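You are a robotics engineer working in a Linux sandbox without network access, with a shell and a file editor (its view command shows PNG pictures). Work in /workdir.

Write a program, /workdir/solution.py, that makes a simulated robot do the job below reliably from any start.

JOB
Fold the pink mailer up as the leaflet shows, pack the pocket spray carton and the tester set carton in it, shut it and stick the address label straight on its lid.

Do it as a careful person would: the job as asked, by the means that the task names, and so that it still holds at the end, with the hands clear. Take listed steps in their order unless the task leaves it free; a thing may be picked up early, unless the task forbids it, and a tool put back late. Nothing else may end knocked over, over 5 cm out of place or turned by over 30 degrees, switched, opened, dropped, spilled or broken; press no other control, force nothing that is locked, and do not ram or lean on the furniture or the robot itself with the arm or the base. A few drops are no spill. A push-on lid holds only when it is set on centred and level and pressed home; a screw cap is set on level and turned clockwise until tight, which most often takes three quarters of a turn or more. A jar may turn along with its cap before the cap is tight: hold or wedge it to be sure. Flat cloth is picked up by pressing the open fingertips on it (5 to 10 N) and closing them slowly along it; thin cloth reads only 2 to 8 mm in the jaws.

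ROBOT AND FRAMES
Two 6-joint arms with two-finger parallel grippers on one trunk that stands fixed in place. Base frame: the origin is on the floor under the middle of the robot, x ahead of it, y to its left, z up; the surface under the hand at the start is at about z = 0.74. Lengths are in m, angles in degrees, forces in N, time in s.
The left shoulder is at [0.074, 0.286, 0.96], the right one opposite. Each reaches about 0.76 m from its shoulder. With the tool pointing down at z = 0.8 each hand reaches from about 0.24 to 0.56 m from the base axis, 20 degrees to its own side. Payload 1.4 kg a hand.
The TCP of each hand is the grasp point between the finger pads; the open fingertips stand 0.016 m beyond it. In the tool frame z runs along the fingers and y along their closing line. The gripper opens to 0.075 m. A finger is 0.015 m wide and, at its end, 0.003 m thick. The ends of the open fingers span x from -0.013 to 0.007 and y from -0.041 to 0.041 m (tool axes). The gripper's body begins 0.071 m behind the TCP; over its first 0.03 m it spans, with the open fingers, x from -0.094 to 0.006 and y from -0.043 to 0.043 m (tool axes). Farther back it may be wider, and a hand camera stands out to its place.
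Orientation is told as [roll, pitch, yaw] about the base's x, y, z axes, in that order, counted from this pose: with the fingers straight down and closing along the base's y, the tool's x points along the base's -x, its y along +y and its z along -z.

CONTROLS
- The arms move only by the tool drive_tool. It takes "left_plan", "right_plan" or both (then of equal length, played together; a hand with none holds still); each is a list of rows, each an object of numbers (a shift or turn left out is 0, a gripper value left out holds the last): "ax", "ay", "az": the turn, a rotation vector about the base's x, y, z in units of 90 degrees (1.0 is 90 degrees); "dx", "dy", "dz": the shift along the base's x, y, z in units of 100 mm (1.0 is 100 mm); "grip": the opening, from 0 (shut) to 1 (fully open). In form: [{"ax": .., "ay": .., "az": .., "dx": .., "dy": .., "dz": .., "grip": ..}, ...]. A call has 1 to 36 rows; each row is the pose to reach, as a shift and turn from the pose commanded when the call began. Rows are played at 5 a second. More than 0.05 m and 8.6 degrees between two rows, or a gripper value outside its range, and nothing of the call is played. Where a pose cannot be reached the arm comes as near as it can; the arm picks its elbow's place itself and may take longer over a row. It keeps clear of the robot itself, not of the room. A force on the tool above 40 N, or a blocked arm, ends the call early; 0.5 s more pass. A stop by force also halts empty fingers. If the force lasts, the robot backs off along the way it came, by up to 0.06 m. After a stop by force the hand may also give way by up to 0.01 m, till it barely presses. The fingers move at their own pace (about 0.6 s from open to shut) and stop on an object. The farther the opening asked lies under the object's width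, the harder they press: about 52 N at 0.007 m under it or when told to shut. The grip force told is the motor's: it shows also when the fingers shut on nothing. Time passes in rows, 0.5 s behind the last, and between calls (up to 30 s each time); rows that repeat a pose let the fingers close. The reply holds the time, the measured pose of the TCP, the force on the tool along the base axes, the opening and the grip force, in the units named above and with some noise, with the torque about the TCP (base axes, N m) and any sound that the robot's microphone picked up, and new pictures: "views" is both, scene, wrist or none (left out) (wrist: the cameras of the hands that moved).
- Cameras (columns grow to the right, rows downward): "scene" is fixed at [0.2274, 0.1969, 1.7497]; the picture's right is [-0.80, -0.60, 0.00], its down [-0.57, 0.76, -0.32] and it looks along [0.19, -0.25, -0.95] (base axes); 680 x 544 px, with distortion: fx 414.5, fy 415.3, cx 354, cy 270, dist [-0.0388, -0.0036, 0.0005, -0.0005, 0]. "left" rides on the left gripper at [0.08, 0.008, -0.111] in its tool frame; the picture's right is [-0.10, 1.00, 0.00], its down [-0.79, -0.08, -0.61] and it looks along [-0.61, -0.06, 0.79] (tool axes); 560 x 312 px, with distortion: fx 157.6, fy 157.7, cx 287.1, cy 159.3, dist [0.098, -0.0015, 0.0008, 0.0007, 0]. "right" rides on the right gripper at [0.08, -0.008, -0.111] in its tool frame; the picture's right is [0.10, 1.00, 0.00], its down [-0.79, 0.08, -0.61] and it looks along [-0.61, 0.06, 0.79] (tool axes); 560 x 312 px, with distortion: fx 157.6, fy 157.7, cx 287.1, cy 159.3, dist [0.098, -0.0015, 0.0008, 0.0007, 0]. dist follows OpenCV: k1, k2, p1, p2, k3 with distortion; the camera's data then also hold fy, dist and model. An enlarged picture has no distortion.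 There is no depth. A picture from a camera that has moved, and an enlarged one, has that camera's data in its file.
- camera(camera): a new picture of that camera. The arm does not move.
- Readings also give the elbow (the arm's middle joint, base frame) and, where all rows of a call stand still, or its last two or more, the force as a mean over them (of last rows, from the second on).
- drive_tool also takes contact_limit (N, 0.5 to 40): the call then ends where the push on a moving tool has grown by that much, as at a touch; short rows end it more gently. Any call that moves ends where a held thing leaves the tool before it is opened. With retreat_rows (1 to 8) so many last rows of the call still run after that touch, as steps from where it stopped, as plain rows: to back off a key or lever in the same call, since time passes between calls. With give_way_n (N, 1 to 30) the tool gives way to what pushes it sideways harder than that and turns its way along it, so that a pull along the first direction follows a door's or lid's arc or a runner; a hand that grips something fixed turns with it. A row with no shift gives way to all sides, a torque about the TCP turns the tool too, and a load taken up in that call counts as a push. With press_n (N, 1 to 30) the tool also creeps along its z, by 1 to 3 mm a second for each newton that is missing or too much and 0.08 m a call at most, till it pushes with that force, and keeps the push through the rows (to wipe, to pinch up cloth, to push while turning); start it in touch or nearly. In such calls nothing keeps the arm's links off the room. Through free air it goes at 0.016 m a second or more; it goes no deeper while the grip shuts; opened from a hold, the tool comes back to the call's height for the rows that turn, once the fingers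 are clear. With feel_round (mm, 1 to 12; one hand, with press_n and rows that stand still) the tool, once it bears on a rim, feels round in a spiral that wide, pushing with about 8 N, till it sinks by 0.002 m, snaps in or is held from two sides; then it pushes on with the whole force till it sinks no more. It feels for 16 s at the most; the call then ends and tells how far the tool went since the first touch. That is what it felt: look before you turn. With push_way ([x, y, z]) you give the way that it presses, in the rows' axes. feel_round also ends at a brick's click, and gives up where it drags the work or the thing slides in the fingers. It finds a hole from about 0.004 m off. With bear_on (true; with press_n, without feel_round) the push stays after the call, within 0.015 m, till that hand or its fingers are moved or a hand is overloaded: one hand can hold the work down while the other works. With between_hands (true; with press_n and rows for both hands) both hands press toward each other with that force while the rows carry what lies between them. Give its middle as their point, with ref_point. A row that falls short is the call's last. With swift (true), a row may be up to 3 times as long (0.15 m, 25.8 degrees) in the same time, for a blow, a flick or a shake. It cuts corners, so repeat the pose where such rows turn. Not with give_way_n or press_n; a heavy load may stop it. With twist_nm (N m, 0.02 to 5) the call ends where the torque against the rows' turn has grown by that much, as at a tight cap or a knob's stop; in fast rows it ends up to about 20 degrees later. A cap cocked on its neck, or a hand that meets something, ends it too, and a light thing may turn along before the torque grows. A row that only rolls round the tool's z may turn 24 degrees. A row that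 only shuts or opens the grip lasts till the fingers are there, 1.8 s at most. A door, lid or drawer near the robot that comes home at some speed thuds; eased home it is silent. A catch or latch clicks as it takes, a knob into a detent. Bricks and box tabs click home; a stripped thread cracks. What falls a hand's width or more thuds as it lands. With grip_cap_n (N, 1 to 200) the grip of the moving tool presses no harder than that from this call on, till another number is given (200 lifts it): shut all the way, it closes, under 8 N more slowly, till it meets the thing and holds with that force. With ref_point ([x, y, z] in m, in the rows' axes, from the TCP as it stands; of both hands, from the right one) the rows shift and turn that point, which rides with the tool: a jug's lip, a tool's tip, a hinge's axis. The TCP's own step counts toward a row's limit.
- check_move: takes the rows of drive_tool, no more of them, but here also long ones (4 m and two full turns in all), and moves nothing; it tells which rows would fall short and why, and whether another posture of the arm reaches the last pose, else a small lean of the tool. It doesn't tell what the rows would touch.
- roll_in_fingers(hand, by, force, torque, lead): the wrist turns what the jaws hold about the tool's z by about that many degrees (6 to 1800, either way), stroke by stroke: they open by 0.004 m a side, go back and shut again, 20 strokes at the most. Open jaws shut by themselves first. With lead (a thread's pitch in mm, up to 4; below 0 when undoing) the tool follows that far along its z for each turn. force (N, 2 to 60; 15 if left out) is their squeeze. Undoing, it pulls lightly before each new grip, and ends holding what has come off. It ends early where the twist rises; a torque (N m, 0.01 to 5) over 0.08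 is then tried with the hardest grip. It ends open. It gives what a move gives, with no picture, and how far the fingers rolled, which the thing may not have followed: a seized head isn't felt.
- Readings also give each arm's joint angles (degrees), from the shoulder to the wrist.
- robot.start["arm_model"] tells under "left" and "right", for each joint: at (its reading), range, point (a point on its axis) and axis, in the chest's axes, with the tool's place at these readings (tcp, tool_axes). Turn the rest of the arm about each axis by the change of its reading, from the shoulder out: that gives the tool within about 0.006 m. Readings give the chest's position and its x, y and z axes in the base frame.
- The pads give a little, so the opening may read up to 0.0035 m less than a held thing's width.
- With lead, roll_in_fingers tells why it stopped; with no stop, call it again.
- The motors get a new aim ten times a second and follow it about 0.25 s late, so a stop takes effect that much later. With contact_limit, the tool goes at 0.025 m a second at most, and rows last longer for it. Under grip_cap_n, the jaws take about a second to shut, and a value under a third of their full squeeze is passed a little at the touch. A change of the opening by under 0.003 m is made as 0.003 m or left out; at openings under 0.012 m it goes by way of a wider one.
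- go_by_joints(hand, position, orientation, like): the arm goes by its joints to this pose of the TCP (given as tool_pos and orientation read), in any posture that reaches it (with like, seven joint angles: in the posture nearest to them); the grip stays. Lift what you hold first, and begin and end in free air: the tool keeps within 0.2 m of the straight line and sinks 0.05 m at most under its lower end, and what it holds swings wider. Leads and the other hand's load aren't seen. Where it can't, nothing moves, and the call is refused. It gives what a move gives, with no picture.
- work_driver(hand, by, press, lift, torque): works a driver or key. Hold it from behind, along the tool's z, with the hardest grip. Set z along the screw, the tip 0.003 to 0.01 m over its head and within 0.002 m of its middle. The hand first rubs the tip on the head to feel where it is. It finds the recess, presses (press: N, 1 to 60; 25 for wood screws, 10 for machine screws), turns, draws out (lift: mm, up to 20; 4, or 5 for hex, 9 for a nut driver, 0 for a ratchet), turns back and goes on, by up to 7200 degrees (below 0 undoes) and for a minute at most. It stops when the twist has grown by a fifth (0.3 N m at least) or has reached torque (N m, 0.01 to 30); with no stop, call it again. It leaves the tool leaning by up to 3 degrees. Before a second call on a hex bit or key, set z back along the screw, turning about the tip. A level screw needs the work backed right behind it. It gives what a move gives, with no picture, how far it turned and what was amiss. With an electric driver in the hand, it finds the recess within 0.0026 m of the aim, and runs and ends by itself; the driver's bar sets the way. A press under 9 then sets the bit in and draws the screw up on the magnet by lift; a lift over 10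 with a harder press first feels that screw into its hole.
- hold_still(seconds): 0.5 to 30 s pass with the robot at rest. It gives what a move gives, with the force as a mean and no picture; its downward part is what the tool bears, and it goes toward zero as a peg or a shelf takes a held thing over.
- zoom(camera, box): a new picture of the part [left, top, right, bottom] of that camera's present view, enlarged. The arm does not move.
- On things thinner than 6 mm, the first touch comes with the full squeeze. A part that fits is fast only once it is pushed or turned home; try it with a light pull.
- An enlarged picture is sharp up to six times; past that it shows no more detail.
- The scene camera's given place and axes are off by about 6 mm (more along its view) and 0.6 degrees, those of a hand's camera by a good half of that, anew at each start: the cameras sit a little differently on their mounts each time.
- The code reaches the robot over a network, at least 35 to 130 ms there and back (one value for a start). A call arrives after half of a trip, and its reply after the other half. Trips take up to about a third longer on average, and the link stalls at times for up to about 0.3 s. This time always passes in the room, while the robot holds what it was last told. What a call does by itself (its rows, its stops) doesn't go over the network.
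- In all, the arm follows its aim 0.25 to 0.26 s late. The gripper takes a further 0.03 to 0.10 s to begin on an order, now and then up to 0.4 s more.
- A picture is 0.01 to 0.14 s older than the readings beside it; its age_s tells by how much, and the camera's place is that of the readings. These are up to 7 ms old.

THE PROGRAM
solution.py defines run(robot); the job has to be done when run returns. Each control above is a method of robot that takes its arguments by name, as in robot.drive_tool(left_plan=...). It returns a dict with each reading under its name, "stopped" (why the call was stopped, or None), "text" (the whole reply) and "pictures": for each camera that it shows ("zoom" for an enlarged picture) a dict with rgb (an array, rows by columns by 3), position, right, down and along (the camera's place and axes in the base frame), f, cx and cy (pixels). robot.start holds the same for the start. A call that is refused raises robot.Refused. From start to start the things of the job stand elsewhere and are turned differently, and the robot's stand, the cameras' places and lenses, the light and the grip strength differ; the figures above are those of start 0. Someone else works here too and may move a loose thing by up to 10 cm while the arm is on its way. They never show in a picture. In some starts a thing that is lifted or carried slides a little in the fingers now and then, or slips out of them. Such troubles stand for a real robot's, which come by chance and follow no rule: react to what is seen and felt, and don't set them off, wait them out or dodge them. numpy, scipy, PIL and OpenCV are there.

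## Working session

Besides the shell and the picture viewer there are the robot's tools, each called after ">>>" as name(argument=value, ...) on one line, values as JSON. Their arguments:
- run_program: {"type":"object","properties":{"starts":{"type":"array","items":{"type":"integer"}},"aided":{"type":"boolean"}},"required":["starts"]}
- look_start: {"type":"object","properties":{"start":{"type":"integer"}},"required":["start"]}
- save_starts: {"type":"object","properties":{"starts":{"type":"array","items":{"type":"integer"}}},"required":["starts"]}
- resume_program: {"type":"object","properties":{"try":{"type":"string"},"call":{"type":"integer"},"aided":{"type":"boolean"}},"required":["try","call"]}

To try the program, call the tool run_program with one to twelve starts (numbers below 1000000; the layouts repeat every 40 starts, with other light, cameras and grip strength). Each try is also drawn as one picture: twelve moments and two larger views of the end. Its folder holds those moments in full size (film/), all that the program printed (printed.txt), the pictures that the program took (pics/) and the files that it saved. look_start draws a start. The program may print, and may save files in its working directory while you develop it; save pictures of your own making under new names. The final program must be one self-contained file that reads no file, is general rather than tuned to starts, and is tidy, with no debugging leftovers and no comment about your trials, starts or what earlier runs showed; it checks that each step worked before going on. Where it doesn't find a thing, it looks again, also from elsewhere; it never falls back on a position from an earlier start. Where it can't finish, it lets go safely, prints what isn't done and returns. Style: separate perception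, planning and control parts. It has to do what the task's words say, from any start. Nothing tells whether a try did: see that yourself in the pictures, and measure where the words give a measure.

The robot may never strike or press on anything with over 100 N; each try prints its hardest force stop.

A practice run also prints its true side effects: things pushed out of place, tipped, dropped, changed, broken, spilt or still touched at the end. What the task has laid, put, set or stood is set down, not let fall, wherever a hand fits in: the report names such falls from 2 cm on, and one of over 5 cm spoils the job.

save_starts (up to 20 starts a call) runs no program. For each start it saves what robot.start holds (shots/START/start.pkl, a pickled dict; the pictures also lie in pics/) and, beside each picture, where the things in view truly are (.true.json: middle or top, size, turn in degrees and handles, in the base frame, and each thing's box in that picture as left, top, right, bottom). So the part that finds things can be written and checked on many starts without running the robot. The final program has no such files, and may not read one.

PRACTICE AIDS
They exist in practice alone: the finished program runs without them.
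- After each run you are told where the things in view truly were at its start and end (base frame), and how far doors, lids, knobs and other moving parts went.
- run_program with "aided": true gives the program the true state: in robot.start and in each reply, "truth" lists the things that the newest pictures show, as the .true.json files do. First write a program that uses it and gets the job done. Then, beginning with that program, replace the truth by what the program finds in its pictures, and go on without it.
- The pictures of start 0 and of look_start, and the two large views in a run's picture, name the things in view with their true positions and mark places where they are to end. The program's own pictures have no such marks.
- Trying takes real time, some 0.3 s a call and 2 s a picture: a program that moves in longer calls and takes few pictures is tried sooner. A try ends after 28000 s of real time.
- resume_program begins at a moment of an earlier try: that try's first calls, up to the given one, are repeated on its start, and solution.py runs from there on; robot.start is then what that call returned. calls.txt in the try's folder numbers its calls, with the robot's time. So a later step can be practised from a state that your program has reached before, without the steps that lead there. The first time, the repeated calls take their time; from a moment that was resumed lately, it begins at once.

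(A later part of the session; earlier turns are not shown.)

```bash
cd /workdir && cat src/a_base.py src/f_moves.py
```

```text
"""Fold the pink mailer, pack both cartons, shut it and stick the label on its lid.

All lengths inside the program are millimetres and all angles degrees.
Mailer axes: u to the right, v from the front wall towards the lid, w upwards.
"""
import re
from contextlib import contextmanager, suppress

import cv2
import numpy as np
from scipy.spatial import ConvexHull, cKDTree
from scipy.spatial.transform import Rotation

# ============================================================== geometry

TABLE = 740.0
HANDS = ('left', 'right')
SIDE = {'left': 1, 'right': -1}
OTHER = {'left': 'right', 'right': 'left'}
MARK = {'left': '-', 'right': '+'}
DOWN = np.diag([-1.0, 1.0, -1.0])


class Failure(Exception):
    """A step that could not be made to work."""


def require(condition, complaint):
    if not condition:
        raise Failure(complaint)


def vec(*parts):
    return np.array(parts, float)


def unit(v):
    v = np.asarray(v, float)
    return v / np.linalg.norm(v)


def sind(angle):
    return np.sin(np.radians(angle))


def cosd(angle):
    return np.cos(np.radians(angle))


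def wrap(angle, period=360):
    return (angle + period / 2) % period - period / 2


def turn(rotvec):
    """Rotation matrix of a rotation vector given in degrees."""
    return cv2.Rodrigues(np.radians(np.asarray(rotvec, float)))[0]


def turn_of(matrix):
    return Rotation.from_matrix(matrix).as_rotvec(degrees=True)


def pose(position=(0, 0, 0), rotation=np.eye(3)):
    out = np.eye(4)
    out[:3, :3], out[:3, 3] = rotation, position
    return out


def about(point, rotvec):
    """The rigid motion that turns about an axis through a point."""
    rotation = turn(rotvec)
    return pose(point - rotation @ point, rotation)


def flat_pose(x, y, yaw):
    return pose((x, y, TABLE), turn((0, 0, yaw)))


def yaw_of(frame):
    return np.degrees(np.arctan2(frame[1, 0], frame[0, 0]))


def apart(first, second, lever=100):
    """How far two level poses differ, a turn counted at the end of a lever."""
    return np.hypot(np.linalg.norm((first - second)[:2, 3]),
                    lever * np.radians(wrap(yaw_of(first) - yaw_of(second))))


def inverse(frame):
    return pose(-frame[:3, :3].T @ frame[:3, 3], frame[:3, :3].T)


def apply(frame, points):
    """Points taken into a frame's parent; a stack of frames gives a stack of results."""
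    points = np.asarray(points, float)
    origin = frame[..., :3, 3] if frame.ndim == 2 or points.ndim == 1 else frame[..., None, :3, 3]
    return points @ np.swapaxes(frame[..., :3, :3], -1, -2) + origin


def dot(a, b):
    return (a * b).sum(-1)


def arc(centre, radius, first, last, count):
    return [(centre[0] + radius * cosd(a), centre[1] + radius * sind(a))
            for a in np.linspace(first, last, count)]


def along_edges(polygon, spacing):
    """Evenly spaced points on a polygon's edges, with the direction of their edge."""
    points, ways = [], []
    for a, b in zip(polygon, np.roll(polygon, -1, 0)):
        count = max(1, round(np.linalg.norm(b - a) / spacing))
        points += [a + (b - a) * (k + 0.5) / count for k in range(count)]
        ways += [unit(b - a)] * count
    return np.array(points), np.array(ways)


# ============================================================== the mailer's shape

CARD = 1.6
HALF_U, HALF_V = 87.0, 51.3
WALL = 58.5
EAR_U, WING_U = 84.2, 77.2
TOP_U, INNER_U, FLAP_END = 145.5, 151.4, 208.3
LID_V, TUCK_V, TUCK_END = 109.7, 209.4, 262.5


class Panel:
    """One flat piece of the blank and the crease that joins it to its parent."""

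    def __init__(self, parent, pivot, axis, outline):
        self.parent = parent
        self.pivot, self.axis = vec(*pivot, CARD / 2), vec(*axis, 0)
        self.outline = np.array([(u, v, CARD / 2) for u, v in outline])


def mailer_panels():
    """The panels by name; '+' marks those on the +u side and '-' those opposite."""
    def both_sides(half):
        return half + [(-u, v) for u, v in half[::-1]]

    panels = {
        'base': Panel(None, (0, 0), (0, 0), both_sides([(HALF_U, -HALF_V), (HALF_U, HALF_V)])),
        'front': Panel('base', (0, -HALF_V), (-1, 0), both_sides(
            arc((0, -LID_V), 11, 75, 0, 4) + [(85, -LID_V), (85, -HALF_V)])),
        'back': Panel('base', (0, HALF_V), (1, 0), both_sides([(85, HALF_V), (85, LID_V)])),
        'lid': Panel('back', (0, LID_V), (1, 0), both_sides([(78, LID_V), (78, TUCK_V)])),
        'tuck': Panel('lid', (0, TUCK_V), (1, 0), both_sides(
            [(73, TUCK_V)] + arc((53, TUCK_END - 20), 20, 0, 90, 5)))}
    ear = [(EAR_U, 54), (127, 54), (131.3, 58), (131.3, 92), (106, 107), (EAR_U, 108.5)]
    wing = [(WING_U, 112.5), (86, 114), (92, 116.5), (102, 123.3), (113, 134.7), (122, 146.7),
            (127.3, 155.5), (127.3, 187), (WING_U, 204.5)]
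    for mark, s in (('+', 1), ('-', -1)):
        def add(name, parent, outline):
            panels[name + mark] = Panel(parent, (s * outline[0][0], 0), (0, -s),
                                        [(s * u, v) for u, v in outline])

        def strip(u0, v0, u1, v1):
            return [(u0, -v0), (u1, -v1), (u1, v1), (u0, v0)]

        add('front ear', 'front', [(u, -v) for u, v in ear])
        add('back ear', 'back', ear)
        add('outer', 'base', strip(HALF_U, 52.5, TOP_U, 52.5))
        add('top', 'outer' + mark, strip(TOP_U, 48.7, INNER_U, 48.7))
        add('inner', 'top' + mark, strip(INNER_U, 48.3, FLAP_END, 45.5))
        add('wing', 'lid', wing)
    return panels


PANELS = mailer_panels()
CREASES = [name for name in PANELS if name != 'base']


def panel_frames(base, folds):
    """For each panel, the motion that takes it from the flat blank to its folded place."""
    frames = {'base': base}
    for name in CREASES:
        panel = PANELS[name]
        angle = folds.get(name, 0)
        frames[name] = frames[panel.parent]
        if angle:
            frames[name] = frames[name] @ about(panel.pivot, panel.axis * angle)
    return frames


# ============================================================== the other things' shapes
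# Label axes: u across, v along it from the free end to the far end, origin at its middle.

CARTONS = {'spray': vec(95, 52, 18), 'tester': vec(82, 46, 17)}
LABEL = vec(60, 80)
FEEDER = vec(120, 118, 75)
FEEDER_BEHIND_LABEL = 43.0


# ============================================================== planning: the folds
# These ways are lists of stops in the mailer's axes.

LID_LEFT, LID_AWAY = 0.0, -90.0
LANDING = 14
STEADYING = UP * -5
UPRIGHT = {'front': 89, 'back': 89}
EAR_BEND = {'front': 138, 'back': 144}
GRIPS = {'front': (45, 38, 40), 'lid': (50, 80, 40), 'tuck': (38, 10, 30)}


class Hinge:
    """A place on a crease, from which points are named by radius and angle."""

    def __init__(self, name, station=0.0, folds=UPRIGHT):
        panel = PANELS[name]
        frame = panel_frames(np.eye(4), folds)[panel.parent]
        self.origin = apply(frame, panel.pivot + abs(panel.axis) * station)
        self.up = frame[:3, 2]
        self.out = frame[:3, :3] @ np.cross(UP, panel.axis)

    def ray(self, angle):
        return self.out * cosd(angle) + self.up * sind(angle)

    def at(self, radius, angle, behind=0.0):
        """The point on the flap when folded to `angle`, or so far off its outer face."""
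        return self.origin + radius * self.ray(angle) + behind * self.ray(angle - 90)

    def press(self, radius, angle, rotation, moment=0.0, behind=4.0, **more):
        """Shut fingertips that push the flap to `angle` against its crease's moment (N mm)."""
        return touch(self.at(radius, angle, behind), rotation,
                     push=self.ray(angle + 90) * moment / radius, **{'speed': 70, **more})


def stance(hand, inward=0.0, forward=0.0, yaw=0.0, facing=LID_AWAY):
    """A lean of the tool in the axes of a mailer that faces a given way."""
    return turn((0, 0, -facing)) @ lean(hand, inward, forward, yaw)


def touch(point, rotation, gap=0.0, across=0.0, **more):
    return Stop(tip_at(point, rotation, across), gap, **more)


def press_on(point, rotation, force):
    """Come down gently on a point and push."""
    down = touch(point, rotation, speed=LANDING)
    return [down.moved(UP * 14), down, down.but(push=UP * -force)]


def steepening(base):
    """While the lid points to the left, a hold near the robot has to lean less, to keep off the trunk."""
    for_shoulder = np.interp(np.linalg.norm((base[:3, 3] - SHOULDER)[:2]), (410, 500), (25, 0))
    for_stand = np.interp(apply(base, (-45, -HALF_V, 0))[0], (320, 355), (20, 0))
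    return max(for_shoulder, for_stand) * (base[0, 0] > 0.7)


def pinch_way(hand, place, folds, steeper=0.0):
    """Take the front wall, the lid or the tuck flap where it stands, and hold its wall upright."""
    station, radius, inward = GRIPS[place]
    upright = {'front': 90, 'back': 90, 'lid': folds.get('lid', 0) * (place == 'lid')}

    def grip(state, gap, forward=0, **more):
        point = Hinge(place, -SIDE[hand] * station, state).at(radius, state.get(place, 0))
        leaning = turn((state.get('lid', 0) * (state is upright), 0, 0))
        return touch(point, leaning @ stance(hand, inward - steeper, forward, -90), gap, **more)

    gap, height = {'front': (40, 45), 'lid': (72, 90), 'tuck': (60, 60)}[place]
    overhang = vec(0, cosd(folds['back'] + folds.get('lid', 0)) * 37, 0) * (place == 'lid')
    return [grip(folds, gap, 8 * (place != 'front')).moved(overhang + UP * height),
            grip(folds, gap, speed=80).moved(overhang), grip(upright, 30, speed=60), grip(upright, 0, rest=0.4)]


def holding_way(hand, place, folds):
    way = pinch_way(hand, place, folds)
    return way + [way[-1].but(push=STEADYING)]


def prise_way():
    """The stops that loosen the tuck flap and end on the table, that pinch it, and that swing the lid up.

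    A finger's pad lifts the edge by friction, so far that it no longer lies flat and a fingertip fits under it."""
    hinge, edge = Hinge('back'), TUCK_END - HALF_V

    def pad(radius, angle, inward, outward=0.0, onward=0.0, gap=40, **more):
        return touch(hinge.at(radius, angle), stance('left', inward, facing=LID_LEFT), gap, gap / 2,
                     push=hinge.ray(angle) * outward + hinge.ray(angle + 90) * onward, **{'speed': 70, **more})

    outside, bite = pad(edge + 9, 0, 8, speed=LANDING), edge - 25
    loosen = [outside.moved(UP * 14), outside, pad(edge + 9, 0, 8, 0, -7), pad(edge, 0, 8, -11, -7, speed=20),
              pad(edge, 0, 8, -7), pad(edge, 6, 6, -6, 1), pad(edge, 14, 2, -6, 1),
              pad(edge, 28, -8, -6, 1, rest=1.2), pad(edge, 12, 4, -3), pad(edge + 14, 5, 20),
              pad(edge + 14, 3, 47), pad(edge + 12, 0.3, 47, 0, -2, speed=LANDING, rest=0.4)]
    pinch = [pad(edge + 12, 0.3, 47), pad(edge - 10, 0.3, 47, speed=30), pad(edge - 12, 6, 56, -1, speed=40),
             pad(edge - 14, 15, 62, -1, 1), pad(bite, 16, 68), pad(bite, 18, 68, gap=0, rest=0.6)]
    return loosen, pinch, [
        *(pad(bite, angle, 94 - angle, 2.5, 0.6, 0, speed=80) for angle in (26, 37, 48)),
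        pad(bite, 60, 36, 2.5, 0.6, 0, speed=80, rest=2), pad(bite, 42, 50, gap=0, speed=100),
        pad(bite, 24, 66, gap=0, speed=100), pad(bite, 18, 66, rest=0.4), pad(edge + 25, 15, 66, speed=100)]


def back_wall_way():
    """Slip under the raised lid and bend the back wall well beyond upright."""
    hinge = Hinge('back')

    def tip(radius, angle, inward, moment=140, **more):
        return hinge.press(radius, angle, stance('left', inward, facing=LID_LEFT), moment, **more)

    rise = [tip(*spot, speed=100) for spot in (
        (240, 12, 52, 0), (232, 5, 48, 0), (198, 5, 48, 0), (180, 20, 56), (160, 34, 64), (125, 48, 68),
        (85, 62, 66), (52, 76, 58), (46, 90, 55))]
    return [*rise, *(tip(46, angle, 50, speed=40) for angle in (100, 110, 120, 130)),
            tip(46, 140, 45, 200, speed=40), tip(46, 148, 43, 280, speed=40, rest=10), tip(46, 135, 45, 130),
            tip(46, 120, 50, 60), tip(46, 100, 50, 0), tip(46, 70, 50, 0), tip(80, 45, 50, 0)]


def hold_down_way(hand, steeper=0.0, v=15):
    """Press on the base while the other hand bends a wall."""
    if hand == 'right':
        return press_on(vec(0, -30, CARD + 1), stance(hand, 40, facing=LID_LEFT), 18)
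    return press_on(vec(-15, v, CARD + 1), stance(hand, -3 - v / 4.5, 42 - steeper * 0.6, facing=LID_LEFT), 18)


def step_back_way(steeper):
    """The left hand's fingers move towards the back wall, to give the front wall room."""
    above, down, _ = hold_down_way('left', steeper)
    return [down, above.but(speed=40), *hold_down_way('left', steeper, 36)]


def tilt_way(folds, steeper):
    """Lean the pinched lid back, so that the front wall's edge rises."""
    hinge, held = Hinge('back'), pinch_way('left', 'lid', folds, steeper)[-1]
    return [held.placed(about(hinge.origin, (to - 90, 0, 0))).but(push=hinge.ray(to) * -3, rest=0, speed=60)
            for to in np.linspace(90, folds['back'] - 36, 5)]


def front_wall_way():
    """The stops that slip the fingertips under the lifted front wall, that raise it and that bend it over."""
    hinge = Hinge('front', 22)

    def tip(radius, angle, inward=50, moment=150, **more):
        return hinge.press(radius, angle, stance('right', inward, facing=LID_LEFT), moment,
                           **{'speed': 40, **more})

    under = [tip(radius, 0, 40, 0, behind=-height) for radius, height in ((92, 24), (72, 3), (44, 3))]
    rise = [tip(44, 15, 42, 60), tip(45, 30, 46, 100), *(tip(45, angle) for angle in range(45, 106, 15)),
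            tip(45, 80, 50, 50), tip(45, 55, 50, 0)]
    return under, rise, [tip(45, 75, 50, 70), *(tip(45, angle) for angle in range(90, 136, 15)),
                         tip(46, 154, 44, 300, rest=3), tip(47, 130, 45, 80), tip(48, 154, 42, 360, rest=12),
                         tip(46, 135, 45, 100), tip(45, 120, 50, 50), tip(45, 100, 50, 0), tip(45, 70, 50, 0),
                         tip(90, 55, 50, 0, speed=100)]


def ear_way(hand, wall):
    """Push an ear round and far beyond its place, so that it springs back to just there."""
    back = wall == 'back'
    hinge = Hinge(f'{wall} ear{MARK[hand]}', (HALF_V + 26) * (1 if back else -1))

    def tip(angle, moment=45, radius=34 if back else 36, behind=5, **more):
        part = np.clip(angle / 130, 0, 1)
        rotation = stance(hand, 45 + 17 * part, 27 * part if back else 12 - 5 * part)
        return hinge.press(radius, angle, rotation, moment, behind, **more).moved(UP * -8 * part)

    start = tip(0, 0, 36, 22 if back else 36)
    return [start.moved(UP * 45), start, tip(0, 0), *map(tip, range(15, 121, 15)),
            tip(EAR_BEND[wall], rest=8), *(tip(angle, 0) for angle in (120, 100, 80, 60)),
            tip(40, 0, 50).moved(UP * 40)]


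def scoop_way(hand):
    """The fingertips go under the lifted side flap. Gives stops and the mailer's lift at each."""
    hinge = Hinge('outer' + MARK[hand], -13)
    lifts = [100, 100, *range(94, 3, -10)]
    reaches = [145, *np.interp(lifts[1:], (4, 44, 100), (67, 90, 103))]
    heights = np.interp(lifts, (4, 54, 74, 100), (64, 74, 72, 48))
    return [touch(hinge.origin + hinge.out * reach + UP * height, stance(hand, 55, 19 - lift / 8), speed=70)
            for reach, height, lift in zip(reaches, heights, lifts)], lifts


def roll_way(hand, curled=False):
    """Raise the outer wall and roll the inner wall over the ears; the last stop squeezes both together."""
    hinge = Hinge('outer' + MARK[hand], -13)

    def inner(inside, height, inward, gap, push=(0, 0), speed=40, **more):
        return touch(hinge.origin - hinge.out * inside + UP * height, stance(hand, inward, 28), gap,
                     -SIDE[hand] * gap / 2, push=UP * push[1] - hinge.out * push[0], speed=speed, **more)

    def raising(radius, angle, gap, moment=120):
        return hinge.press(radius, angle, stance(hand, 55 - angle / 10, 14 + angle / 7), moment,
                           gap=gap, across=-SIDE[hand] * gap / 2)

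    if curled:
        lead = [hinge.press(radius, angle, stance(hand, inward, 28), moment, gap=gap, across=SIDE[hand] * gap / 2)
                for radius, angle, inward, moment, gap in ((95, 28, 60, 0, 75), (42, 28, 60, 0, 75),
                                                           (42, 60, 56, 60, 75), (42, 90, 45, 120, 66))]
    else:
        lead = [raising(91, 55, 15), raising(91, 66, 35), raising(91, 78, 50), raising(91, 90, 50),
                inner(12, 93, 45, 50, (2, -0.5), 70), inner(28, 84, 35, 52, (1.5, -1.5), 50)]
    return lead + [inner(38, 66, 22, 54, (1, -2.5), rest=0.4), inner(36, 48, 15, 48, (0, -2.5), rest=0.4),
                   inner(30, 33, 8, 38, (0, -2), rest=0.4), inner(24, 24, 0, 29, (0, -1), rest=0.4),
                   inner(14, 22, 0, 18, speed=20, rest=0.4), inner(3, 22, 0, 0, speed=60, rest=1)]


def rim_way(hand, v, force):
    """Press on the top of the double wall on this hand's side."""
    return press_on(vec(-SIDE[hand] * (HALF_U - 5), v, WALL + CARD), stance(hand, 12, 22, 50), force)


def click_way(hand):
    """Drive the double wall's tab home."""
    way = rim_way(hand, -3, 17)
    return way + [way[1], way[0].moved(UP * 20, speed=100)]


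def wing_way(hand):
    hinge = Hinge('wing' + MARK[hand], LID_V + 60)

    def tip(angle, moment=70, radius=38, behind=5, **more):
        rotation = stance(hand, 60, 35 * np.clip(angle / 130, 0, 1))
        return hinge.press(radius, angle, rotation, moment, behind, **more)

    return [tip(0, 0, 75, 32), tip(0, 0, 38, 32), tip(0, 0), *map(tip, range(15, 151, 15)),
            tip(162, rest=8), *(tip(angle, 0) for angle in (140, 115, 90, 65)), tip(45, 0, 70)]


def anchor_way(hand):
    """Keep the tray from sliding while the other hand bends the tuck flap."""
    above, *down = rim_way(hand, -28, 9)
    return [above.moved(UP * 20), above, *down]


def tuck_way(hand):
    """Turn the pinched tuck flap about its crease, then let go of it."""
    held = pinch_way(hand, 'tuck', UPRIGHT)[-1]

    def flap(angle):
        lid = -max(0, angle - 50) / 2
        return panel_frames(np.eye(4), {'back': 90, 'lid': lid, 'tuck': angle})['tuck']

    def turned(angle, **more):
        return held.placed(flap(angle) @ inverse(flap(0))).but(**{'push': vec(0, 1.5, -1), 'rest': 0, **more})

    free = turned(50, gap=36, push=(0, 0, 0), rest=0.6)
    return [*map(turned, range(0, 81, 10)), turned(88, rest=6), turned(70), turned(50), free,
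            free.moved(free.tool[:3, 2] * -60)]


def lid_way(hand, folds):
    """Squeeze the tuck flap towards the lid, turn both until it is behind the front wall, and press the lid shut."""
    station, first, slack = -SIDE[hand] * 3, folds.get('lid', 0), folds['tuck']
    top = Hinge('lid', station)

    def axes(forward):
        return turn((forward, 0, 0)) @ stance(hand, 26, 0, -90)

    def straddle(lid, tuck, radius, forward, push=(0, 0), spare=0.0, behind=2.5, **more):
        lid = max(lid, first + lid * 0.7)
        point = Hinge('tuck', station, {**UPRIGHT, 'lid': lid}).at(radius, tuck, behind)
        gap = min(((point - top.origin) @ top.ray(lid + 90) - 1) / cosd(lid - forward) + spare, 68)
        return touch(point, axes(forward), gap, -SIDE[hand] * gap / 2, push=(0, *push), **{'speed': 20, **more})

    def press(angle, gap, forward, force, **more):
        return touch(top.at(64, angle, 1.5), axes(forward), gap, SIDE[hand] * gap / 2,
                     push=UP * -force, speed=30, **more)

    home = [press(78, 68, 12, 3), press(90, 70, 15, 5), press(90, 70, 15, 10, rest=8),
            press(90, 70, 15, 0), press(90, 70, 15, 0).moved(UP * 70, speed=100)]
    if first > 66:
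        return [press(first, 66, 20, 0).moved(UP * 30), *home]
    start = straddle(0, slack, 42, 6, spare=60, behind=22)
    return [start.moved(UP * 15), start, straddle(0, slack, 42, 6, spare=60, behind=5, speed=40),
            straddle(10, slack + 6, 42, 4, (-0.3, -0.5), 30), straddle(14, slack + 18, 42, 0, (0.2, -1.7), 24),
            straddle(15, 78, 42, -3, (0.9, -3.2), 16), straddle(16, 93, 41, -6, (1.2, -3.8), 9),
            straddle(18, 108, 39, -8, (1.2, -4), 3, rest=0.4), straddle(20, 124, 38, -8, (0, -3), rest=0.6),
            *(straddle(lid, 124, 38, lid - 28, (0, -2.2), speed=30) for lid in (28, 37, 46, 55, 63)),
            press(68, 44, 20, 2), press(72, 60, 12, 2), *home]


# ============================================================== planning: the cartons

GRIP_DEPTH = 10.0
RESTING_HEIGHT = {'spray': CARD, 'tester': CARD + CARTONS['spray'][2]}


def carton_balls(name, held):
    """Balls in tool axes that fill a carton in the hand."""
    spots = [CARTONS[name] * (a, b, 1) / 2 - vec(a, b, 0) * 12 for a in (-1, 0, 1) for b in (-1, 1)]
    return np.c_[apply(inverse(held), spots), [14] * len(spots)]


def packed_place(name, base):
    """Where a carton is let go: just over the floor, or over the carton that went in first."""
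    return base @ pose((0, -2, RESTING_HEIGHT[name] + 5), turn((6, 0, 0)))


def setting_way(goal, held, height):
    low = Stop(goal @ held, 0, speed=40)
    return [low.moved(goal[:3, 2] * height), low]


def in_tray(name, place, base):
    corners = apply(inverse(base) @ place, SHAPES[name].faces['top'].outline)
    return (abs(corners[:, :2]) < (HALF_U, HALF_V + 4)).all()


def plan_carry(room, name, start, goal):
    """How much room the best grip leaves, the tool in the carton's axes, and the goal either way round."""
    options = []
    for spin in (0, 180):
        for tilt in (-12, 0, 12, 24, 36):
            held = tip_at(UP * (CARTONS[name][2] - GRIP_DEPTH), turn((0, 0, spin)) @ lean('left', 0, tilt))
            for end in (goal, goal @ flat_shift((0, 0, 180))):
                tools = np.array([start @ held, end @ held])
                clearances = room.clearances(tools)
                ease = min(joint_room(room.hand, np.vstack([tools, pose(UP * 50) @ tools])).min() - 4,
                           clearances[0].min(), clearances[:, -1].min() - 15)
                options.append((min(ease, 12) - abs(tilt - 6) / 12, held, end))
    return max(options, key=lambda option: option[0])


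# ============================================================== planning: the label

BITE = 16.0
LABEL_SPOT = pose((20, 2, WALL + CARD))


class LabelGrip:
    """A pinch on the label's free end by fingers that come `askew`; ways are in the label's axes."""

    LAYING_SLOPE = 48

    def __init__(self, slope, askew, flip):
        self.slope, self.askew, self.flip = slope, askew, flip
        z = vec(sind(askew), cosd(askew), 0)
        x = np.cross(UP, z) * flip
        self.axes = np.stack([x, np.cross(z, x), z], 1)

    def at(self, v, w, slope, gap=0.0, **more):
        """The stop with the lower fingertip at this place and the label's end bent up by `slope`."""
        return touch(vec(0, v, w), turn((-slope, 0, 0)) @ self.axes, gap, -self.flip * gap / 2,
                     **{'speed': 30, **more})

    def take_way(self):
        """Come up under the free end and shut the jaws while it bends up; then peel it off."""
        end, slope = -LABEL[1] / 2, self.slope
        v, w = end + 13 * cosd(slope) - 2, -13 * sind(slope)
        clear = self.at(v - 16, w - 3, slope, 40)
        return [clear.moved(UP * 40), clear, self.at(v, w, slope, 36), self.at(end + 9, -2, slope, 20),
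                self.at(end + 14, 4, slope, 12, speed=15), self.at(end + 20, 10, slope, speed=10, rest=0.8),
                *(self.at(v, w, slope) for v, w in ((-15, 25), (-8, 50), (0, 85)))]

    def label_balls(self):
        """Balls in tool axes that fill the label in the jaws."""
        spots = [(u, v, 0) for u in (-20, 0, 20) for v in (0, 20, 40, 58)]
        return np.c_[apply(inverse(self.at(0, 0, 0).tool), spots), [16] * len(spots)]

    def lay_way(self):
        """Set the far edge down and lower the rest about it; then peel the lower finger off the glue.

        Meanwhile the upper finger holds the label on the lid."""
        free = LABEL[1] - BITE
        end = LABEL[1] / 2 - free

        def hinged(angle, lift=0):
            return self.at(LABEL[1] / 2 - free * cosd(angle), free * sind(angle) + lift, self.LAYING_SLOPE)

        def holding(gap, force, w=0, **more):
            return touch(vec(0, end + 23, w), turn((-96, 0, 0)) @ self.axes, gap, self.flip * gap / 2,
                         push=UP * -force, **{'speed': 15, **more})

        return [hinged(50, 25), hinged(50, 5), *map(hinged, (40, 25, 10, 4)),
                self.at(end, 4, self.LAYING_SLOPE, 24, rest=0.6), self.at(end - 5, 5, 72, 26), holding(30, 0, 2),
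                holding(30, 7, rest=0.4), holding(56, 7, speed=8, rest=0.6), holding(56, 0),
                holding(56, 0, 40, speed=60)]


def smooth_way():
    """Press the laid label down spot by spot, from its far end on."""
    way = []
    for v in (32, 16, 0, -16, -32):
        above, down, pressed = press_on(vec(0, v, 1), stance('right', 0, 15), 7)
        way += [stop.but(gap=34) for stop in (above, down, pressed.but(rest=0.6), down, above.but(speed=60))]
    return way


def on_lid(label):
    """Whether a label at this pose in the mailer's axes lies straight and wholly on the lid."""
    corners = apply(label, SHAPES['label'].faces['top'].outline)
    return abs(wrap(yaw_of(label), 180)) < 6 and (abs(corners[:, :2]) < (WING_U, HALF_V + 3)).all()
```

```bash
cd /workdir && cat src/h_job.py src/i_eyes.py src/k_run.py; ls runs/144_start10 runs/144_start10/film
```

```text
# ============================================================== control: the job

FULL_GRIP = 200


class Hands:
    """Moves of the two hands about the mailer and the other things."""

    def __init__(self, robot):
        self.rig = Rig(robot)
        self.base = None
        self.folds = {}
        self.table = None
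        self.places = {}
        self.holds = {}

    def move(self, ways, **options):
        require(self.rig.move(ways, **options), 'a hand was stopped on its way')

    def go(self, hand, *stops, **options):
        self.move({hand: list(stops)}, **options)

    def obstacles(self, *left_out):
        blocks = [thing_block(name, place) for name, place in self.places.items() if name not in left_out]
        return blocks + [self.table] * (self.table is not None)

    def room(self, hand, gap=FULL_GAP):
        other = self.rig[OTHER[hand]]
        blocks = [TABLE_TOP, *self.obstacles()]
        if self.base is not None:
            blocks += mailer_blocks(self.base, self.folds)
        return Room(hand, self.rig[hand].balls(gap), blocks, arm_balls(
            other.hand, other.aim.tool[None], np.vstack([GUARD_BALL, hand_balls(other.gap)])),
            self.table if len(self.rig[hand].cargo) else None)

    def travel(self, hand, goal):
        """Through free air to a stop."""
        arm = self.rig[hand]
        gap = arm.aim.gap if goal.gap is None or len(arm.cargo) else goal.gap
        room = self.room(hand, max(gap, arm.gap))
        best = np.inf, None
        for path in plan_travel(room, arm.aim.tool, goal.tool)[:6]:
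            gaps = np.interp(range(len(path)), (len(path) * 0.3, len(path) * 0.7), (arm.aim.gap, gap))
            way = [Stop(tool, opening, speed=190) for tool, opening in zip(path, gaps)] + [Stop(goal.tool, gap)]
            best = min(best, (self.rig.would_miss(hand, way), way), key=lambda option: option[0])
            if best[0] == 0:
                break
        require(best[0] < SHORTFALL, f'the {hand} hand cannot get where it is needed')
        self.go(hand, *best[1])
        arm.learn_sag()

    def park(self, *hands):
        for hand in hands:
            self.let_go(hand)
            goal = plan_rest(hand, self.rig.scene_place)
            if np.linalg.norm((self.rig[hand].aim.tool - goal)[:3, 3]) > 5:
                self.travel(hand, Stop(goal))
            self.rig.confirm_command(hand)

    def play(self, hand, way, **options):
        self.go(hand, *(stop.placed(self.base) for stop in way), **options)

    def work(self, hand, way, **options):
        """Go to the start of a way that is given in the mailer's axes and follow it."""
        self.travel(hand, way[0].placed(self.base))
        self.play(hand, way[1:], **options)

    def back_off(self, hand, shift):
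        """Ease the push, then draw back."""
        here = Stop(self.rig[hand].tool)
        self.go(hand, here, here.moved(shift))

    def let_go(self, hand):
        """Free the mailer from a hand that pinches it or presses on it."""
        if hand in self.holds:
            place, way_back = self.holds.pop(hand)
            here = Stop(self.rig[hand].tool)
            self.go(hand, here, *[here.but(gap=44, rest=0.4)] * (place in GRIPS),
                    here.moved(self.base[:3, :3] @ way_back, speed=100))

    def stand_clear(self):
        """Take the load off both hands, free them and park them."""
        for hand in HANDS:
            arm = self.rig[hand]
            arm.cargo = NO_BALLS
            with suppress(Failure):
                cramped = Room(hand, hand_balls(arm.gap), []).clearances(arm.tool[None]).min() < 30
                self.go(hand, Stop(about(arm.tip, (0, 15 * cramped, 0)) @ arm.tool), grip_cap_n=FULL_GRIP)
                pinches = arm.aim.gap < arm.gap - 0.5
                if hand not in self.holds and (pinches or self.room(hand).clearances(arm.tool[None]).min() < 5):
                    self.go(hand, Stop(gap=min(arm.gap + 14, FULL_GAP), rest=0.4))
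                    self.back_off(hand, UP * 15 - arm.tool[:3, 2] * 50)
        for hand in HANDS * 2:
            with suppress(Failure):
                self.park(hand)

    def insist(self, step, *details, tries=3):
        """Do a step, which checks its own result, until it has worked."""
        for attempt in range(1, tries + 1):
            try:
                return step(*details)
            except Failure:
                if attempt == tries:
                    raise
                self.stand_clear()


# ============================================================== control: looking

FINGERTIP_BOX = (200, 100, 380, 200)
HIGH_LOOKS = [(170, 0, 10, 0), (70, 15, 10, -60)]
CLOSE_LOOKS = [(50, 0, 10, 0), (50, 45, 10, 0), (60, 15, 25, 20), (60, 10, 0, -70), (110, 10, 5, 0)]
SEARCH_SPOTS = [(480, 60), (480, 300), (330, 330), (600, 200)]


class Eyes(Hands):
    """Looking for things, and finding out how far the robot is from what it reads."""

    def __init__(self, robot):
        super().__init__(robot)
        self.survey = Survey(self.rig)
        self.overviews = [self.rig.placed(*entry) for entry in robot.start['pictures'].items()]

    def look_from(self, hand, spot, height, inward, forward, yaw):
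        rotation = lean(hand, inward, forward, yaw)
        tool = tip_at(spot + UP * height - rotation[:, 2] * (1, 1, 0) * 40, rotation)
        self.travel(hand, Stop(within_reach(hand, tool), FULL_GAP))
        return self.rig.view(hand)

    def find(self, shape, yaws, views, hands, height=TABLE, least=0.5):
        """Search the whole table in these pictures, then with the hands' cameras until the thing is there."""
        for hand, (x, y) in [(None, (0, 0))] + [(hand, spot) for spot in SEARCH_SPOTS for hand in hands]:
            if hand:
                views = [self.look_from(hand, vec(x, SIDE[hand] * y, TABLE), 200, 0, 12, 0)]
                self.park(hand)
            rough, score = search(views, shape, yaws, height=height) if views else (None, 0)
            if score > least:
                return refine(views, shape, rough)[0]
        raise Failure(f'the {shape.colour} thing is nowhere to be seen')

    def overview(self):
        """The scene camera's picture with both hands out of the way."""
        self.park(*HANDS)
        self.overviews.append(self.rig.view('scene'))
        return self.overviews[-1]

    def find_blank(self):
        self.base = self.find(MAILER, range(0, 360, 6), [self.overview()], HANDS)

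    def calibrate(self, looks):
        """Picture the flat blank from the scene camera and from several poses of each hand."""
        survey, rough = self.survey, looks is HIGH_LOOKS
        self.find_blank()
        survey.blank_lies_at(self.base)
        rim = MAILER.points('outline', self.base, {})
        survey.add_picture(self.rig.view('scene', self.overviews[-1].box_round(rim)), True)
        for hand in HANDS:
            used = 0
            for k, look in enumerate(looks):
                view = self.look_from(hand, apply(survey.blank, (0, 20, 0)), *look)
                used += survey.add_picture(view, rough)
                if rough:
                    self.overviews.append(view)
                elif k % 3 == 0:
                    survey.add_fingertips(self.rig.view(hand, FINGERTIP_BOX))
                survey.settle()
            self.park(hand)
            require(used >= len(looks) / 2, f'the {hand} camera does not make out the blank')
        self.base, after = survey.blank, locate([self.overview()], MAILER, survey.blank)
        if after and apart(after[0], self.base) > 8:
            survey.forget_placing()
            raise Failure('the blank was moved')

    def find_thing(self, name, views):
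        if name == 'label':
            self.places[name] = self.find(SHAPES[name], range(-180, 0, 9), views, ['right'], TABLE + FEEDER[2], 0.72)
        else:
            self.places[name] = self.find(SHAPES[name], range(0, 180, 9), views, ['left'])

    def find_things(self):
        for view in self.overviews:
            self.rig.place_again(view)
        for name in SHAPES:
            self.find_thing(name, self.overviews)
        self.look_at('label')
        self.table = Table(self.overviews, self.obstacles() + mailer_blocks(self.base, {}))

    def loose_folds(self):
        """The creases that may have sprung a little, with the degrees by which they may be off."""
        if self.folds.get('inner-', 0) > 80:
            return {'lid': 3, **{name: 6 for name in ('tuck', 'wing+', 'wing-') if name in self.folds}}
        walls = FRONT_EARS_SPRUNG if self.folds.get('inner+', 0) > 80 else WALLS_UP
        return {name: 3 for name in walls if name in self.folds}

    def view_of(self, hand, point, *lean_of_hand):
        self.let_go(hand)
        self.travel(hand, Stop(plan_look(self.room(hand), point, *lean_of_hand), FULL_GAP))
        return self.rig.view(hand)

    def mailer_view(self, camera, height=20):
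        middle, crosswise = self.base[:3, 3] + UP * height, abs(self.base[0, 0])
        if camera == 'left' and crosswise > 0.7 and 'right' not in self.holds:
            return self.view_of(camera, middle + (-110, -40, 0), 5)
        if camera in HANDS:
            return self.view_of(camera, middle + (-55 * crosswise, SIDE[camera] * 50, 0), 35)
        surroundings = apply(self.base, np.c_[arc((0, 0), 250, 0, 330, 12), np.zeros(12)])
        return self.rig.view('scene', self.overview().box_round(surroundings))

    def spot_mailer(self, views):
        found = locate(views, MAILER, self.base, self.folds, self.loose_folds())
        if found:
            self.base, self.folds = found
        return bool(found)

    def look(self, hand):
        """Find the mailer anew with this hand's camera, if need be with the scene camera's help."""
        if not self.spot_mailer([self.mailer_view(hand)]):
            self.park(hand)
            views = [self.rig.view('scene'), self.look_from(hand, self.base[:3, 3], 300, 20, 12, 0)]
            require(self.spot_mailer(views) and self.spot_mailer([self.mailer_view(hand)]),
                    'the mailer is not where it was')
        return MAILER, self.base, self.folds

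    def measure(self, cameras, creases, angles, height):
        views = [self.mailer_view(camera, height) for camera in cameras]
        fit = fit_fold(views, self.base, self.folds, self.loose_folds(), creases, angles)
        require(agreement(views, MAILER, *fit) > 0.5, 'the mailer is not where it was')
        self.base, self.folds = fit

    @contextmanager
    def folding(self, cameras, creases, aim, angles, height=20):
        """Whether the moves inside go well or not, the creases that they bend are measured afterwards."""
        try:
            yield
        except Failure:
            self.stand_clear()
        self.folds = {**self.folds, **dict.fromkeys(creases, aim)}
        self.measure(cameras, creases, angles, height)

    def look_at(self, name):
        """Find a carton or the label anew from close by; search the table if it is gone."""
        hand, shape = 'right' if name == 'label' else 'left', SHAPES[name]
        for attempt in range(4):
            place = self.places[name]
            view = self.view_of(hand, place[:3, 3], 10 * attempt)
            view.clear &= 1 - view.cover([apply(panel_frames(self.base, self.folds)['front'], PANELS['front'].outline)])
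            found = locate([view], shape, place)
            if found:
                self.places[name] = found[0]
                if apart(found[0], place) < 40:
                    return shape, found[0], {}
            else:
                self.find_thing(name, [self.overview()] * (attempt % 2 == 0))
        raise Failure(f'the {name} cannot be made out')

    def check_cartons(self):
        """Look again at those of the waiting cartons that seem to have been moved."""
        waiting = [name for name in CARTONS if name in self.places]
        views = [self.rig.view('scene')] if waiting else []
        for name in waiting:
            if agreement(views, SHAPES[name], self.places[name]) < -0.2:
                self.look_at(name)
                self.park('left')

    def look_at_lid(self):
        """Find the label that lies on the shut mailer, and the mailer under it."""
        for inward in (0, 25):
            meant = self.base @ LABEL_SPOT
            views = [self.view_of('right', meant[:3, 3], inward)]
            found = locate(views, SHAPES['label'], meant)
            if found:
                bases = self.base, found[0] @ inverse(LABEL_SPOT)
                self.base = max((refine(views, MAILER, base, self.folds) for base in bases),
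                                key=lambda fit: fit[2])[0]
                return SHAPES['label'], found[0], {}
        raise Failure('the label is not seen on the lid')

    def approach(self, hand, sight, way_of, seen=None):
        """Go to the start of a way that is given in a thing's axes, and give the rest of it.

        `sight` looks at the thing, unless it was just `seen`, and again if it seems moved on arrival."""
        before = None
        for _ in range(4):
            shape, place, folds = seen or sight()
            way = way_of()
            self.travel(hand, way[0].placed(place))
            view = self.rig.view(hand)
            if (before is not None and apart(before, place) < 6) or not was_moved([view], shape, place, folds):
                if shape is not MAILER:
                    place = refine_with_height(view, shape, place)
                return [stop.placed(place) for stop in way[1:]]
            before, seen = place, None
        raise Failure('a thing does not lie still')

    def approach_mailer(self, hand, way_of, looked=False):
        seen = (MAILER, self.base, self.folds) if looked else None
        return self.approach(hand, lambda: self.look(hand), way_of, seen)


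def run(robot):
    job = Job(robot)
    to_do = {'laying out the blank': job.get_ready, 'raising the front and back walls': job.fold_walls,
             'folding the side walls': job.fold_sides, 'packing the cartons': job.pack_cartons,
             'shutting the lid': job.shut, 'sticking on the label': job.label}
    try:
        for name in list(to_do):
            to_do[name]()
            del to_do[name]
    except (Failure, robot.Refused) as trouble:
        print(f'Stopped because {trouble}. Not done: {", ".join(to_do)}.')
    job.stand_clear()
runs/144_start10:
calls.txt
film
film.png
log.txt
pics
printed.txt
s10.pkl
s11.pkl
s12.pkl
s13.pkl
s14.pkl
s15.pkl
s16.pkl
s17.pkl
s18.pkl
s19.pkl
s3.pkl
s4.pkl
s5.pkl
s6.pkl
s7.pkl
s8.pkl
s9.pkl
snaps.png
solution.py
view0072.pkl
view0137.pkl
view0145.pkl
view0165.pkl
view0171.pkl
view0180.pkl
view0205.pkl
view0212.pkl
view0223.pkl
view0231.pkl
view0243.pkl
view0252.pkl
view0260.pkl
view0272.pkl
view0281.pkl
view0289.pkl
view0296.pkl
view0305.pkl
view0313.pkl
view0317.pkl
view0322.pkl
view0339.pkl
view0344.pkl
view0357.pkl
view0367.pkl
view0375.pkl
view0380.pkl
view0388.pkl
view0392.pkl
view0397.pkl
view0416.pkl
view0425.pkl
view0448.pkl
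view0461.pkl
view0465.pkl
view0480.pkl
view0484.pkl
view0488.pkl
view0499.pkl
view0507.pkl
view0516.pkl
view0520.pkl
view0524.pkl
view0533.pkl
view0541.pkl
view0556.pkl
view0560.pkl
view0571.pkl
view0580.pkl
view0592.pkl
view0601.pkl
view0613.pkl

runs/144_start10/film:
00_0s.png
01_134s.png
02_262s.png
03_476s.png
04_671s.png
05_801s.png
06_863s.png
07_991s.png
08_1080s.png
09_1197s.png
10_1247s.png
11_1293s.png
```

```bash
cd /workdir && cat dev/harness.py 2>/dev/null | head -150; ls dev; sed -n '/pack spray/,/pack tester/p' runs/144_start10/log.txt | cut -c1-220 | head -50
```

```text
import pickle, time, sys
np.set_printoptions(precision=1, suppress=True, linewidth=220)
OUT = []; LAST = {}; KNOWN = {}; SEEN = {}; OPT = dict(split=(), quiet=False)
NAMES = {'pink mailer ' + k: v for k, v in {'front wall': 'front', 'back wall': 'back', 'lid': 'lid', 'tuck flap': 'tuck', **{f'{s} {a}': b + m for s, m in (('left', '-'), ('right', '+')) for a, b in (('front ear', 'front ear'), ('back ear', 'back ear'), ('outer wall', 'outer'), ('wall top', 'top'), ('inner wall', 'inner'), ('lid wing', 'wing'))}}.items()}
SHORT = {'front': 'F', 'back': 'B', 'lid': 'L', 'tuck': 'T', **{a + m: b + m for m in '+-' for a, b in (('front ear', 'fe'), ('back ear', 'be'), ('outer', 'o'), ('top', 't'), ('inner', 'i'), ('wing', 'w'))}}
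def log(line, show=False):
    open('log.txt', 'a').write(line + '\n')
    if show or OPT.get('verbose'): print(line)
def note(*a):
    print(*[round(float(x), 2) if isinstance(x, (float, np.floating)) else x for x in a])
def absorb(t):
    if t is None: return
    LAST['truth'] = t = t['things'] if isinstance(t, dict) else t
    SEEN.update({x['name']: x for x in t}); KNOWN.update({NAMES[x['name']]: x['now'] for x in t if x['name'] in NAMES})
def angles(every=False):
    was = LAST.setdefault('shown', {}); o = []
    for k, v in sorted(KNOWN.items()):
        if abs(v - was.get(k, 0)) >= 1.5 or (every and abs(v) > 1.5): o.append(f'{SHORT[k]}={v:.0f}'); was[k] = v
    return ' '.join(o)
def true_place(name):
    t = SEEN[name]; return LAST.get('gauge', np.eye(4)) @ flat_pose(t['centre'][0] * 1000, t['centre'][1] * 1000, t['yaw'])
def true_base(): return true_place('pink mailer')
class Spy:
    def __init__(s, robot): s.robot = robot; s.start = robot.start; s.Refused = robot.Refused; s.n = 0; absorb(robot.start.get('truth'))
    def __getattr__(s, name):
        def call(**kw):
            r = getattr(s.robot, name)(**kw); s.n += 1
            absorb(r.get('truth') or None)
            if 'time_s' in r: LAST['t'] = r['time_s']
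            ex = [l for l in r['text'].split('\n') if l and not l.startswith(('left_', 'right_', 'chest', 'time_s', 'left joints', 'right joints', 'truth', 'stops so far'))]
            if r.get('stopped'): OUT.append(f'!!STOP@{s.n + (STATE["call"] if STATE else 0)}(' + r['stopped'][:70] + ')')
            elif name == 'check_move':
                if 'short' in r['text']: OUT.append('check(' + r['text'][r['text'].find('(') + 1:][:40] + f' {missed_by(r["text"])})'); open('checks.txt', 'a').write(r['text'] + '\n')
            elif ex and name not in ('camera', 'zoom'): OUT.append('!(' + ';'.join(e.replace('out of reach, approached as far as the arm can', 'short')[:70] for e in ex) + ')')
            return r
        return call
def st(job, tag, *hands):
    aided = LAST.get('truth') is not None
    if aided: [job.rig.robot.camera(camera=c) for c in (*hands[:1], 'scene')]
    base = np.eye(4) if job.base is None else job.base; inv = inverse(base); out = ''
    def I(v): return '[' + ' '.join(str(int(round(x))) for x in v) + ']'
    for h in hands:
        a = job.rig[h]; out += f' {h[0]}{I(apply(inv, a.tip))} lag{I(inv[:3,:3] @ a.lag)} F{I(inv[:3,:3] @ a.load)} g{a.gap:.0f}'
    if aided and 'pink mailer' in SEEN and job.base is not None:
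        m = SEEN['pink mailer']; out += f' box{I(apply(inv, true_base()[:3, 3] + UP * (m["centre"][2] * 1000 - 741)))}y{wrap(yaw_of(true_base()) - yaw_of(base)):.0f}' + (f't{m["tilt"]}' if m['tilt'] else '')
    print(f'{tag}:{out} {angles()}')
def save(job, name):
    r = job.rig
    d = dict(arms={h: dict(sag=r[h].sag, offsets=r[h].offsets, mount=r[h].mount, command=r[h].command, aim=(r[h].aim.tool, r[h].aim.gap, r[h].aim.push)) for h in HANDS},
             known=KNOWN, seen=SEEN, scene_error=r.scene_error, scene_place=r.scene_place, call=r.robot.n + (STATE['call'] if STATE else 0),
             heard='click' * ('click' in r.heard), gains=r.gains, table=job.table and vars(job.table),
             job={k: v for k, v in job.__dict__.items() if k not in ('rig', 'survey', 'scene', 'table', 'overviews', 'label_grip') and not callable(v)})
    if job.label_grip: g = job.label_grip; d['grip'] = (g.slope, g.askew, g.flip)
    pickle.dump(d, open(name + '.pkl', 'wb')); log(f"[{name} {d['call']}]")
def trace(job, *names):
    """print the state after these methods; ways of steps named in OPT['split'] stop by stop"""
    for name in names:
        def wrapped(*a, _f=getattr(job, name), _n=name, **k):
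            hands = [h for h in a[:1] if isinstance(h, str) and h in HANDS]
            if _n == 'let_go' and a[0] not in job.holds: return
            try: return _f(*a, **k)
            finally: st(job, ' '.join([_n] + [x for x in a[1:] if isinstance(x, str)]), *hands)
        setattr(job, name, wrapped)
def slowly(job, hand, way, marks=None, tag=''):
    job.travel(hand, way[0].placed(job.base))
    for k, s in enumerate(way[1:], 1):
        job.play(hand, [s])
        if (marks is None and s.rest) or (marks and k in marks) or k == len(way) - 1: st(job, f'{tag}{k}', hand)
def begin(robot, kind=None):
    spy = Spy(robot)
    if STATE:
        spy.start = dict(spy.hold_still(seconds=0.5)); spy.start['pictures'] = {'scene': spy.camera(camera='scene')['pictures']['scene']}
    job = (kind or globals().get('Job', Eyes))(spy)
    if STATE:
        for h in HANDS: job.rig[h].__dict__.update(STATE['arms'][h]); job.rig[h].aim = Stop(*job.rig[h].aim)
        job.rig.scene_error = STATE['scene_error']; job.rig.gains = STATE['gains']; job.rig.heard = STATE.get('heard', ''); job.__dict__.update(STATE['job']); job.overviews = []
        if 'grip' in STATE: job.label_grip = LabelGrip(*STATE['grip'])
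        if STATE['table']: job.table = Table.__new__(Table); job.table.__dict__.update(STATE['table'])
        KNOWN.update(STATE.get('known', {})); SEEN.update(STATE.get('seen', {}))
        LAST['gauge'] = getattr(job, 'gauge', np.eye(4)); angles()
    job.scene = job.rig.placed('scene', spy.start['pictures']['scene'])
    return job
SNAPS = []
def snap(job, cam='scene', size=150, box=None):
    if cam == 'scene': v = job.rig.view('scene', job.scene.box_round(apply(job.base, [(a * size, b * size, c) for a in (-1, 1) for b in (-1, 1) for c in (0, 100)])))
    else: v = job.rig.view(cam, box)
    h = 270; SNAPS.append(cv2.resize(v.rgb, (v.rgb.shape[1] * h // v.rgb.shape[0], h), interpolation=cv2.INTER_AREA))
    rows, row = [], []
    for im in SNAPS:
        if sum(i.shape[1] for i in row) + im.shape[1] > 1100: rows.append(row); row = []
        row.append(im)
    rows = [np.hstack(r) for r in rows + [row]]; w = max(r.shape[1] for r in rows)
    cv2.imwrite('snaps.png', np.vstack([np.pad(r, ((0, 0), (0, w - r.shape[1]), (0, 0))) for r in rows])[..., ::-1])
    return v
def set_gauge(job):
    job.rig.view('scene'); LAST['gauge'] = np.eye(4); job.gauge = LAST['gauge'] = job.base @ inverse(true_base())
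TRUE_NAMES = dict(spray='pocket spray carton', tester='tester set carton', label='address label')
def cheat(job):
    job.rig.view('scene'); job.base = true_base(); job.folds.update(KNOWN)
def errors(job):
    for k, n in TRUE_NAMES.items():
        if k in job.places and n in SEEN: t = true_place(n); print(k, job.places[k][:2, 3], 'err', (job.places[k] - t)[:2, 3], round(wrap(yaw_of(job.places[k]) - yaw_of(t), 180 + 180 * (k == 'label'))), end='; ')
    print()

def P(b): return f'({b[0,3]:.0f},{b[1,3]:.0f},{yaw_of(b):.0f})'
def verr(job, names=()):
    if LAST.get('truth') is None or 'pink mailer' not in SEEN: return ''
    e = inverse(true_base()) @ job.base
    return f'<{e[0,3]:.0f},{e[1,3]:.0f},{yaw_of(e):.0f}' + ''.join(f' {SHORT[k]}{v:.0f}/{KNOWN[k]:.0f}' for k, v in job.folds.items() if k in KNOWN and (k in names or abs(v - KNOWN[k]) > (14 if k[:3] in ('top', 'inn') else 8))) + '>'
def watch(job, override=False, keep=True):
    """log vision errors and step results; optionally put the truth in its place"""
    aided = LAST.get('truth') is not None; last = []; out = OUT; G = globals()
    def calls(): return job.rig.robot.n + (STATE['call'] if STATE else 0)
    def flush(show=False):
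        o = []
        for x in out:
            x = x.replace("the arm would meet the robot's bo", 'BO').replace('the arm would meet the other arm', 'OTHER')
            key = re.sub(r'row \d+', '', x)[:22]
            if not (o and x[:1] in 'c!' and key == o[-1][0]): o.append((key, x))
        log(' '.join(x for _, x in o), show); out.clear()
    def wrap_method(name, f): g = getattr(job, name); setattr(job, name, lambda *a, **k: f(g, *a, **k))
    def mview(g, *a, **k):
        v = g(*a, **k); last[:] = [v]; LAST['before'] = (job.base, dict(job.folds)); return v
    def dump(tag, v=None, **more):
        v = v or (last and last[0])
        if aided: job.rig.robot.camera(camera='scene')
        if not (keep and v): return
        pickle.dump(dict(tag=tag, rgb=v.rgb, frame=v.frame, focal=v.focal, centre=v.centre, dist=v.distortion, clear=v.clear, hand=v.hand, gains=job.rig.gains[v.hand or 'scene'], before=LAST.get('before'),
                         got=(job.base, dict(job.folds)), base=true_base() if aided else job.base, folds=dict(KNOWN), **more), open(f'view{calls():04d}.pkl', 'wb'))
    def look(g, hand):
        try: r = g(hand)
        except Failure as e: out.append('LOST'); dump(('look',)); raise
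        dump(('look',)); out.append(hand[0] + verr(job))
        if override: job.base = true_base(); job.folds.update(KNOWN)
        return MAILER, job.base, job.folds
    def measure(g, hand, creases, angles, *a):
        g(hand, creases, angles, *a); dump(('measure', creases, angles)); out.append('m' + (verr(job, creases[:1]) or f'{job.folds[creases[0]]:.0f}'))
        if override: job.base = true_base(); job.folds.update(KNOWN)
    def thing_error(name, place):
        if aided and TRUE_NAMES[name] in SEEN:
            e = inverse(true_place(TRUE_NAMES[name])) @ place; out.append(f'{name[:2]}<{e[0,3]:.0f},{e[1,3]:.0f},{wrap(yaw_of(e), 180):.0f}>')
    def look_at(g, name): r = g(name); thing_error(name, r[1]); return r
    def look_at_lid(g): r = g(); thing_error('label', r[1]); out.append('on' + P(inverse(job.base) @ r[1])); return r
    def find_things(g):
        g()
        for n in SHAPES: thing_error(n, job.places[n])
    def stand_clear(g):
        if sys.exc_info()[0] is Failure:
dry.py
e1.py
e2.py
ed.py
env.py
harness.py
lay.py
lg.py
lib0.py
mk.py
mont.py
off.py
rect.py
state.py
vb.py
vb2.py
vb3.py
x1.py
x2.py
x3.py
x4.py
x5.py
x6.py
x7.py
pack spray l<-2,-3,-1> sp<-0,1,-1> !(the left forearm leant on something, up to 5 N) sp<1,3,0> 
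[s14 444]
pack tester l<-3,-4,0> te<0,1,-0> MOVED l<-3,-3,0> te<-1,-0,-0> 
```

```bash
cd /workdir && sed -n 418,446p runs/144_start10/calls.txt | cut -c1-200; cat dev/mk.py; cat dev/x2.py
```

```text
418 848.9 s drive_tool
419 851.4 s drive_tool
420 851.6 s check_move
421 859.0 s drive_tool
422 859.2 s check_move
423 862.3 s drive_tool
424 862.5 s camera
425 863.1 s camera
426 863.4 s check_move
427 866.9 s drive_tool
428 867.0 s camera
429 868.0 s check_move
430 870.9 s drive_tool
431 871.0 s camera
432 872.8 s drive_tool
433 876.0 s drive_tool
434 877.5 s drive_tool
435 878.6 s check_move
436 886.6 s drive_tool
437 889.8 s drive_tool
438 889.9 s camera
439 892.7 s drive_tool
440 894.1 s drive_tool
441 896.0 s drive_tool
442 896.3 s check_move
443 900.8 s drive_tool
444 900.9 s camera
445 901.4 s check_move
446 905.1 s drive_tool
"""mk.py experiment.py [run/state]: build a practice solution.py"""
import sys, glob, pickle, base64
src = ''.join(open(f).read() for f in sorted(glob.glob('/workdir/src/*.py')))
src += open('/workdir/dev/harness.py').read()
if len(sys.argv) > 2:
    raw = open(f'/workdir/runs/{sys.argv[2]}.pkl', 'rb').read(); print('resume at call', pickle.loads(raw)['call'])
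    src += f'import base64\nSTATE = pickle.loads(base64.b64decode({base64.b64encode(raw)!r}))\n'
else: src += 'STATE = None\n'
src += open(sys.argv[1]).read()
compile(src, 'solution.py', 'exec'); open('/workdir/solution.py', 'w').write(src)
def run(robot):
    job = begin(robot); watch(job); OPT['stop'] = True
    job.hold('right', 'base'); job.look('left')
    pinch, swing = prise_way()
    job.work('left', pinch[:11]); st(job, '10', 'left')
    job.play('left', [pinch[11]]); st(job, '11', 'left'); snap(job, 'left', box=(180, 60, 400, 200))
    for k in (0.3, 0.6, 1):
        job.play('left', [pinch[11].moved((pinch[12].tool - pinch[11].tool)[:3, 3] * k, speed=30)]); st(job, f'12.{k}', 'left')
    snap(job, 'left', box=(180, 60, 400, 200)); snap(job, size=260)
```

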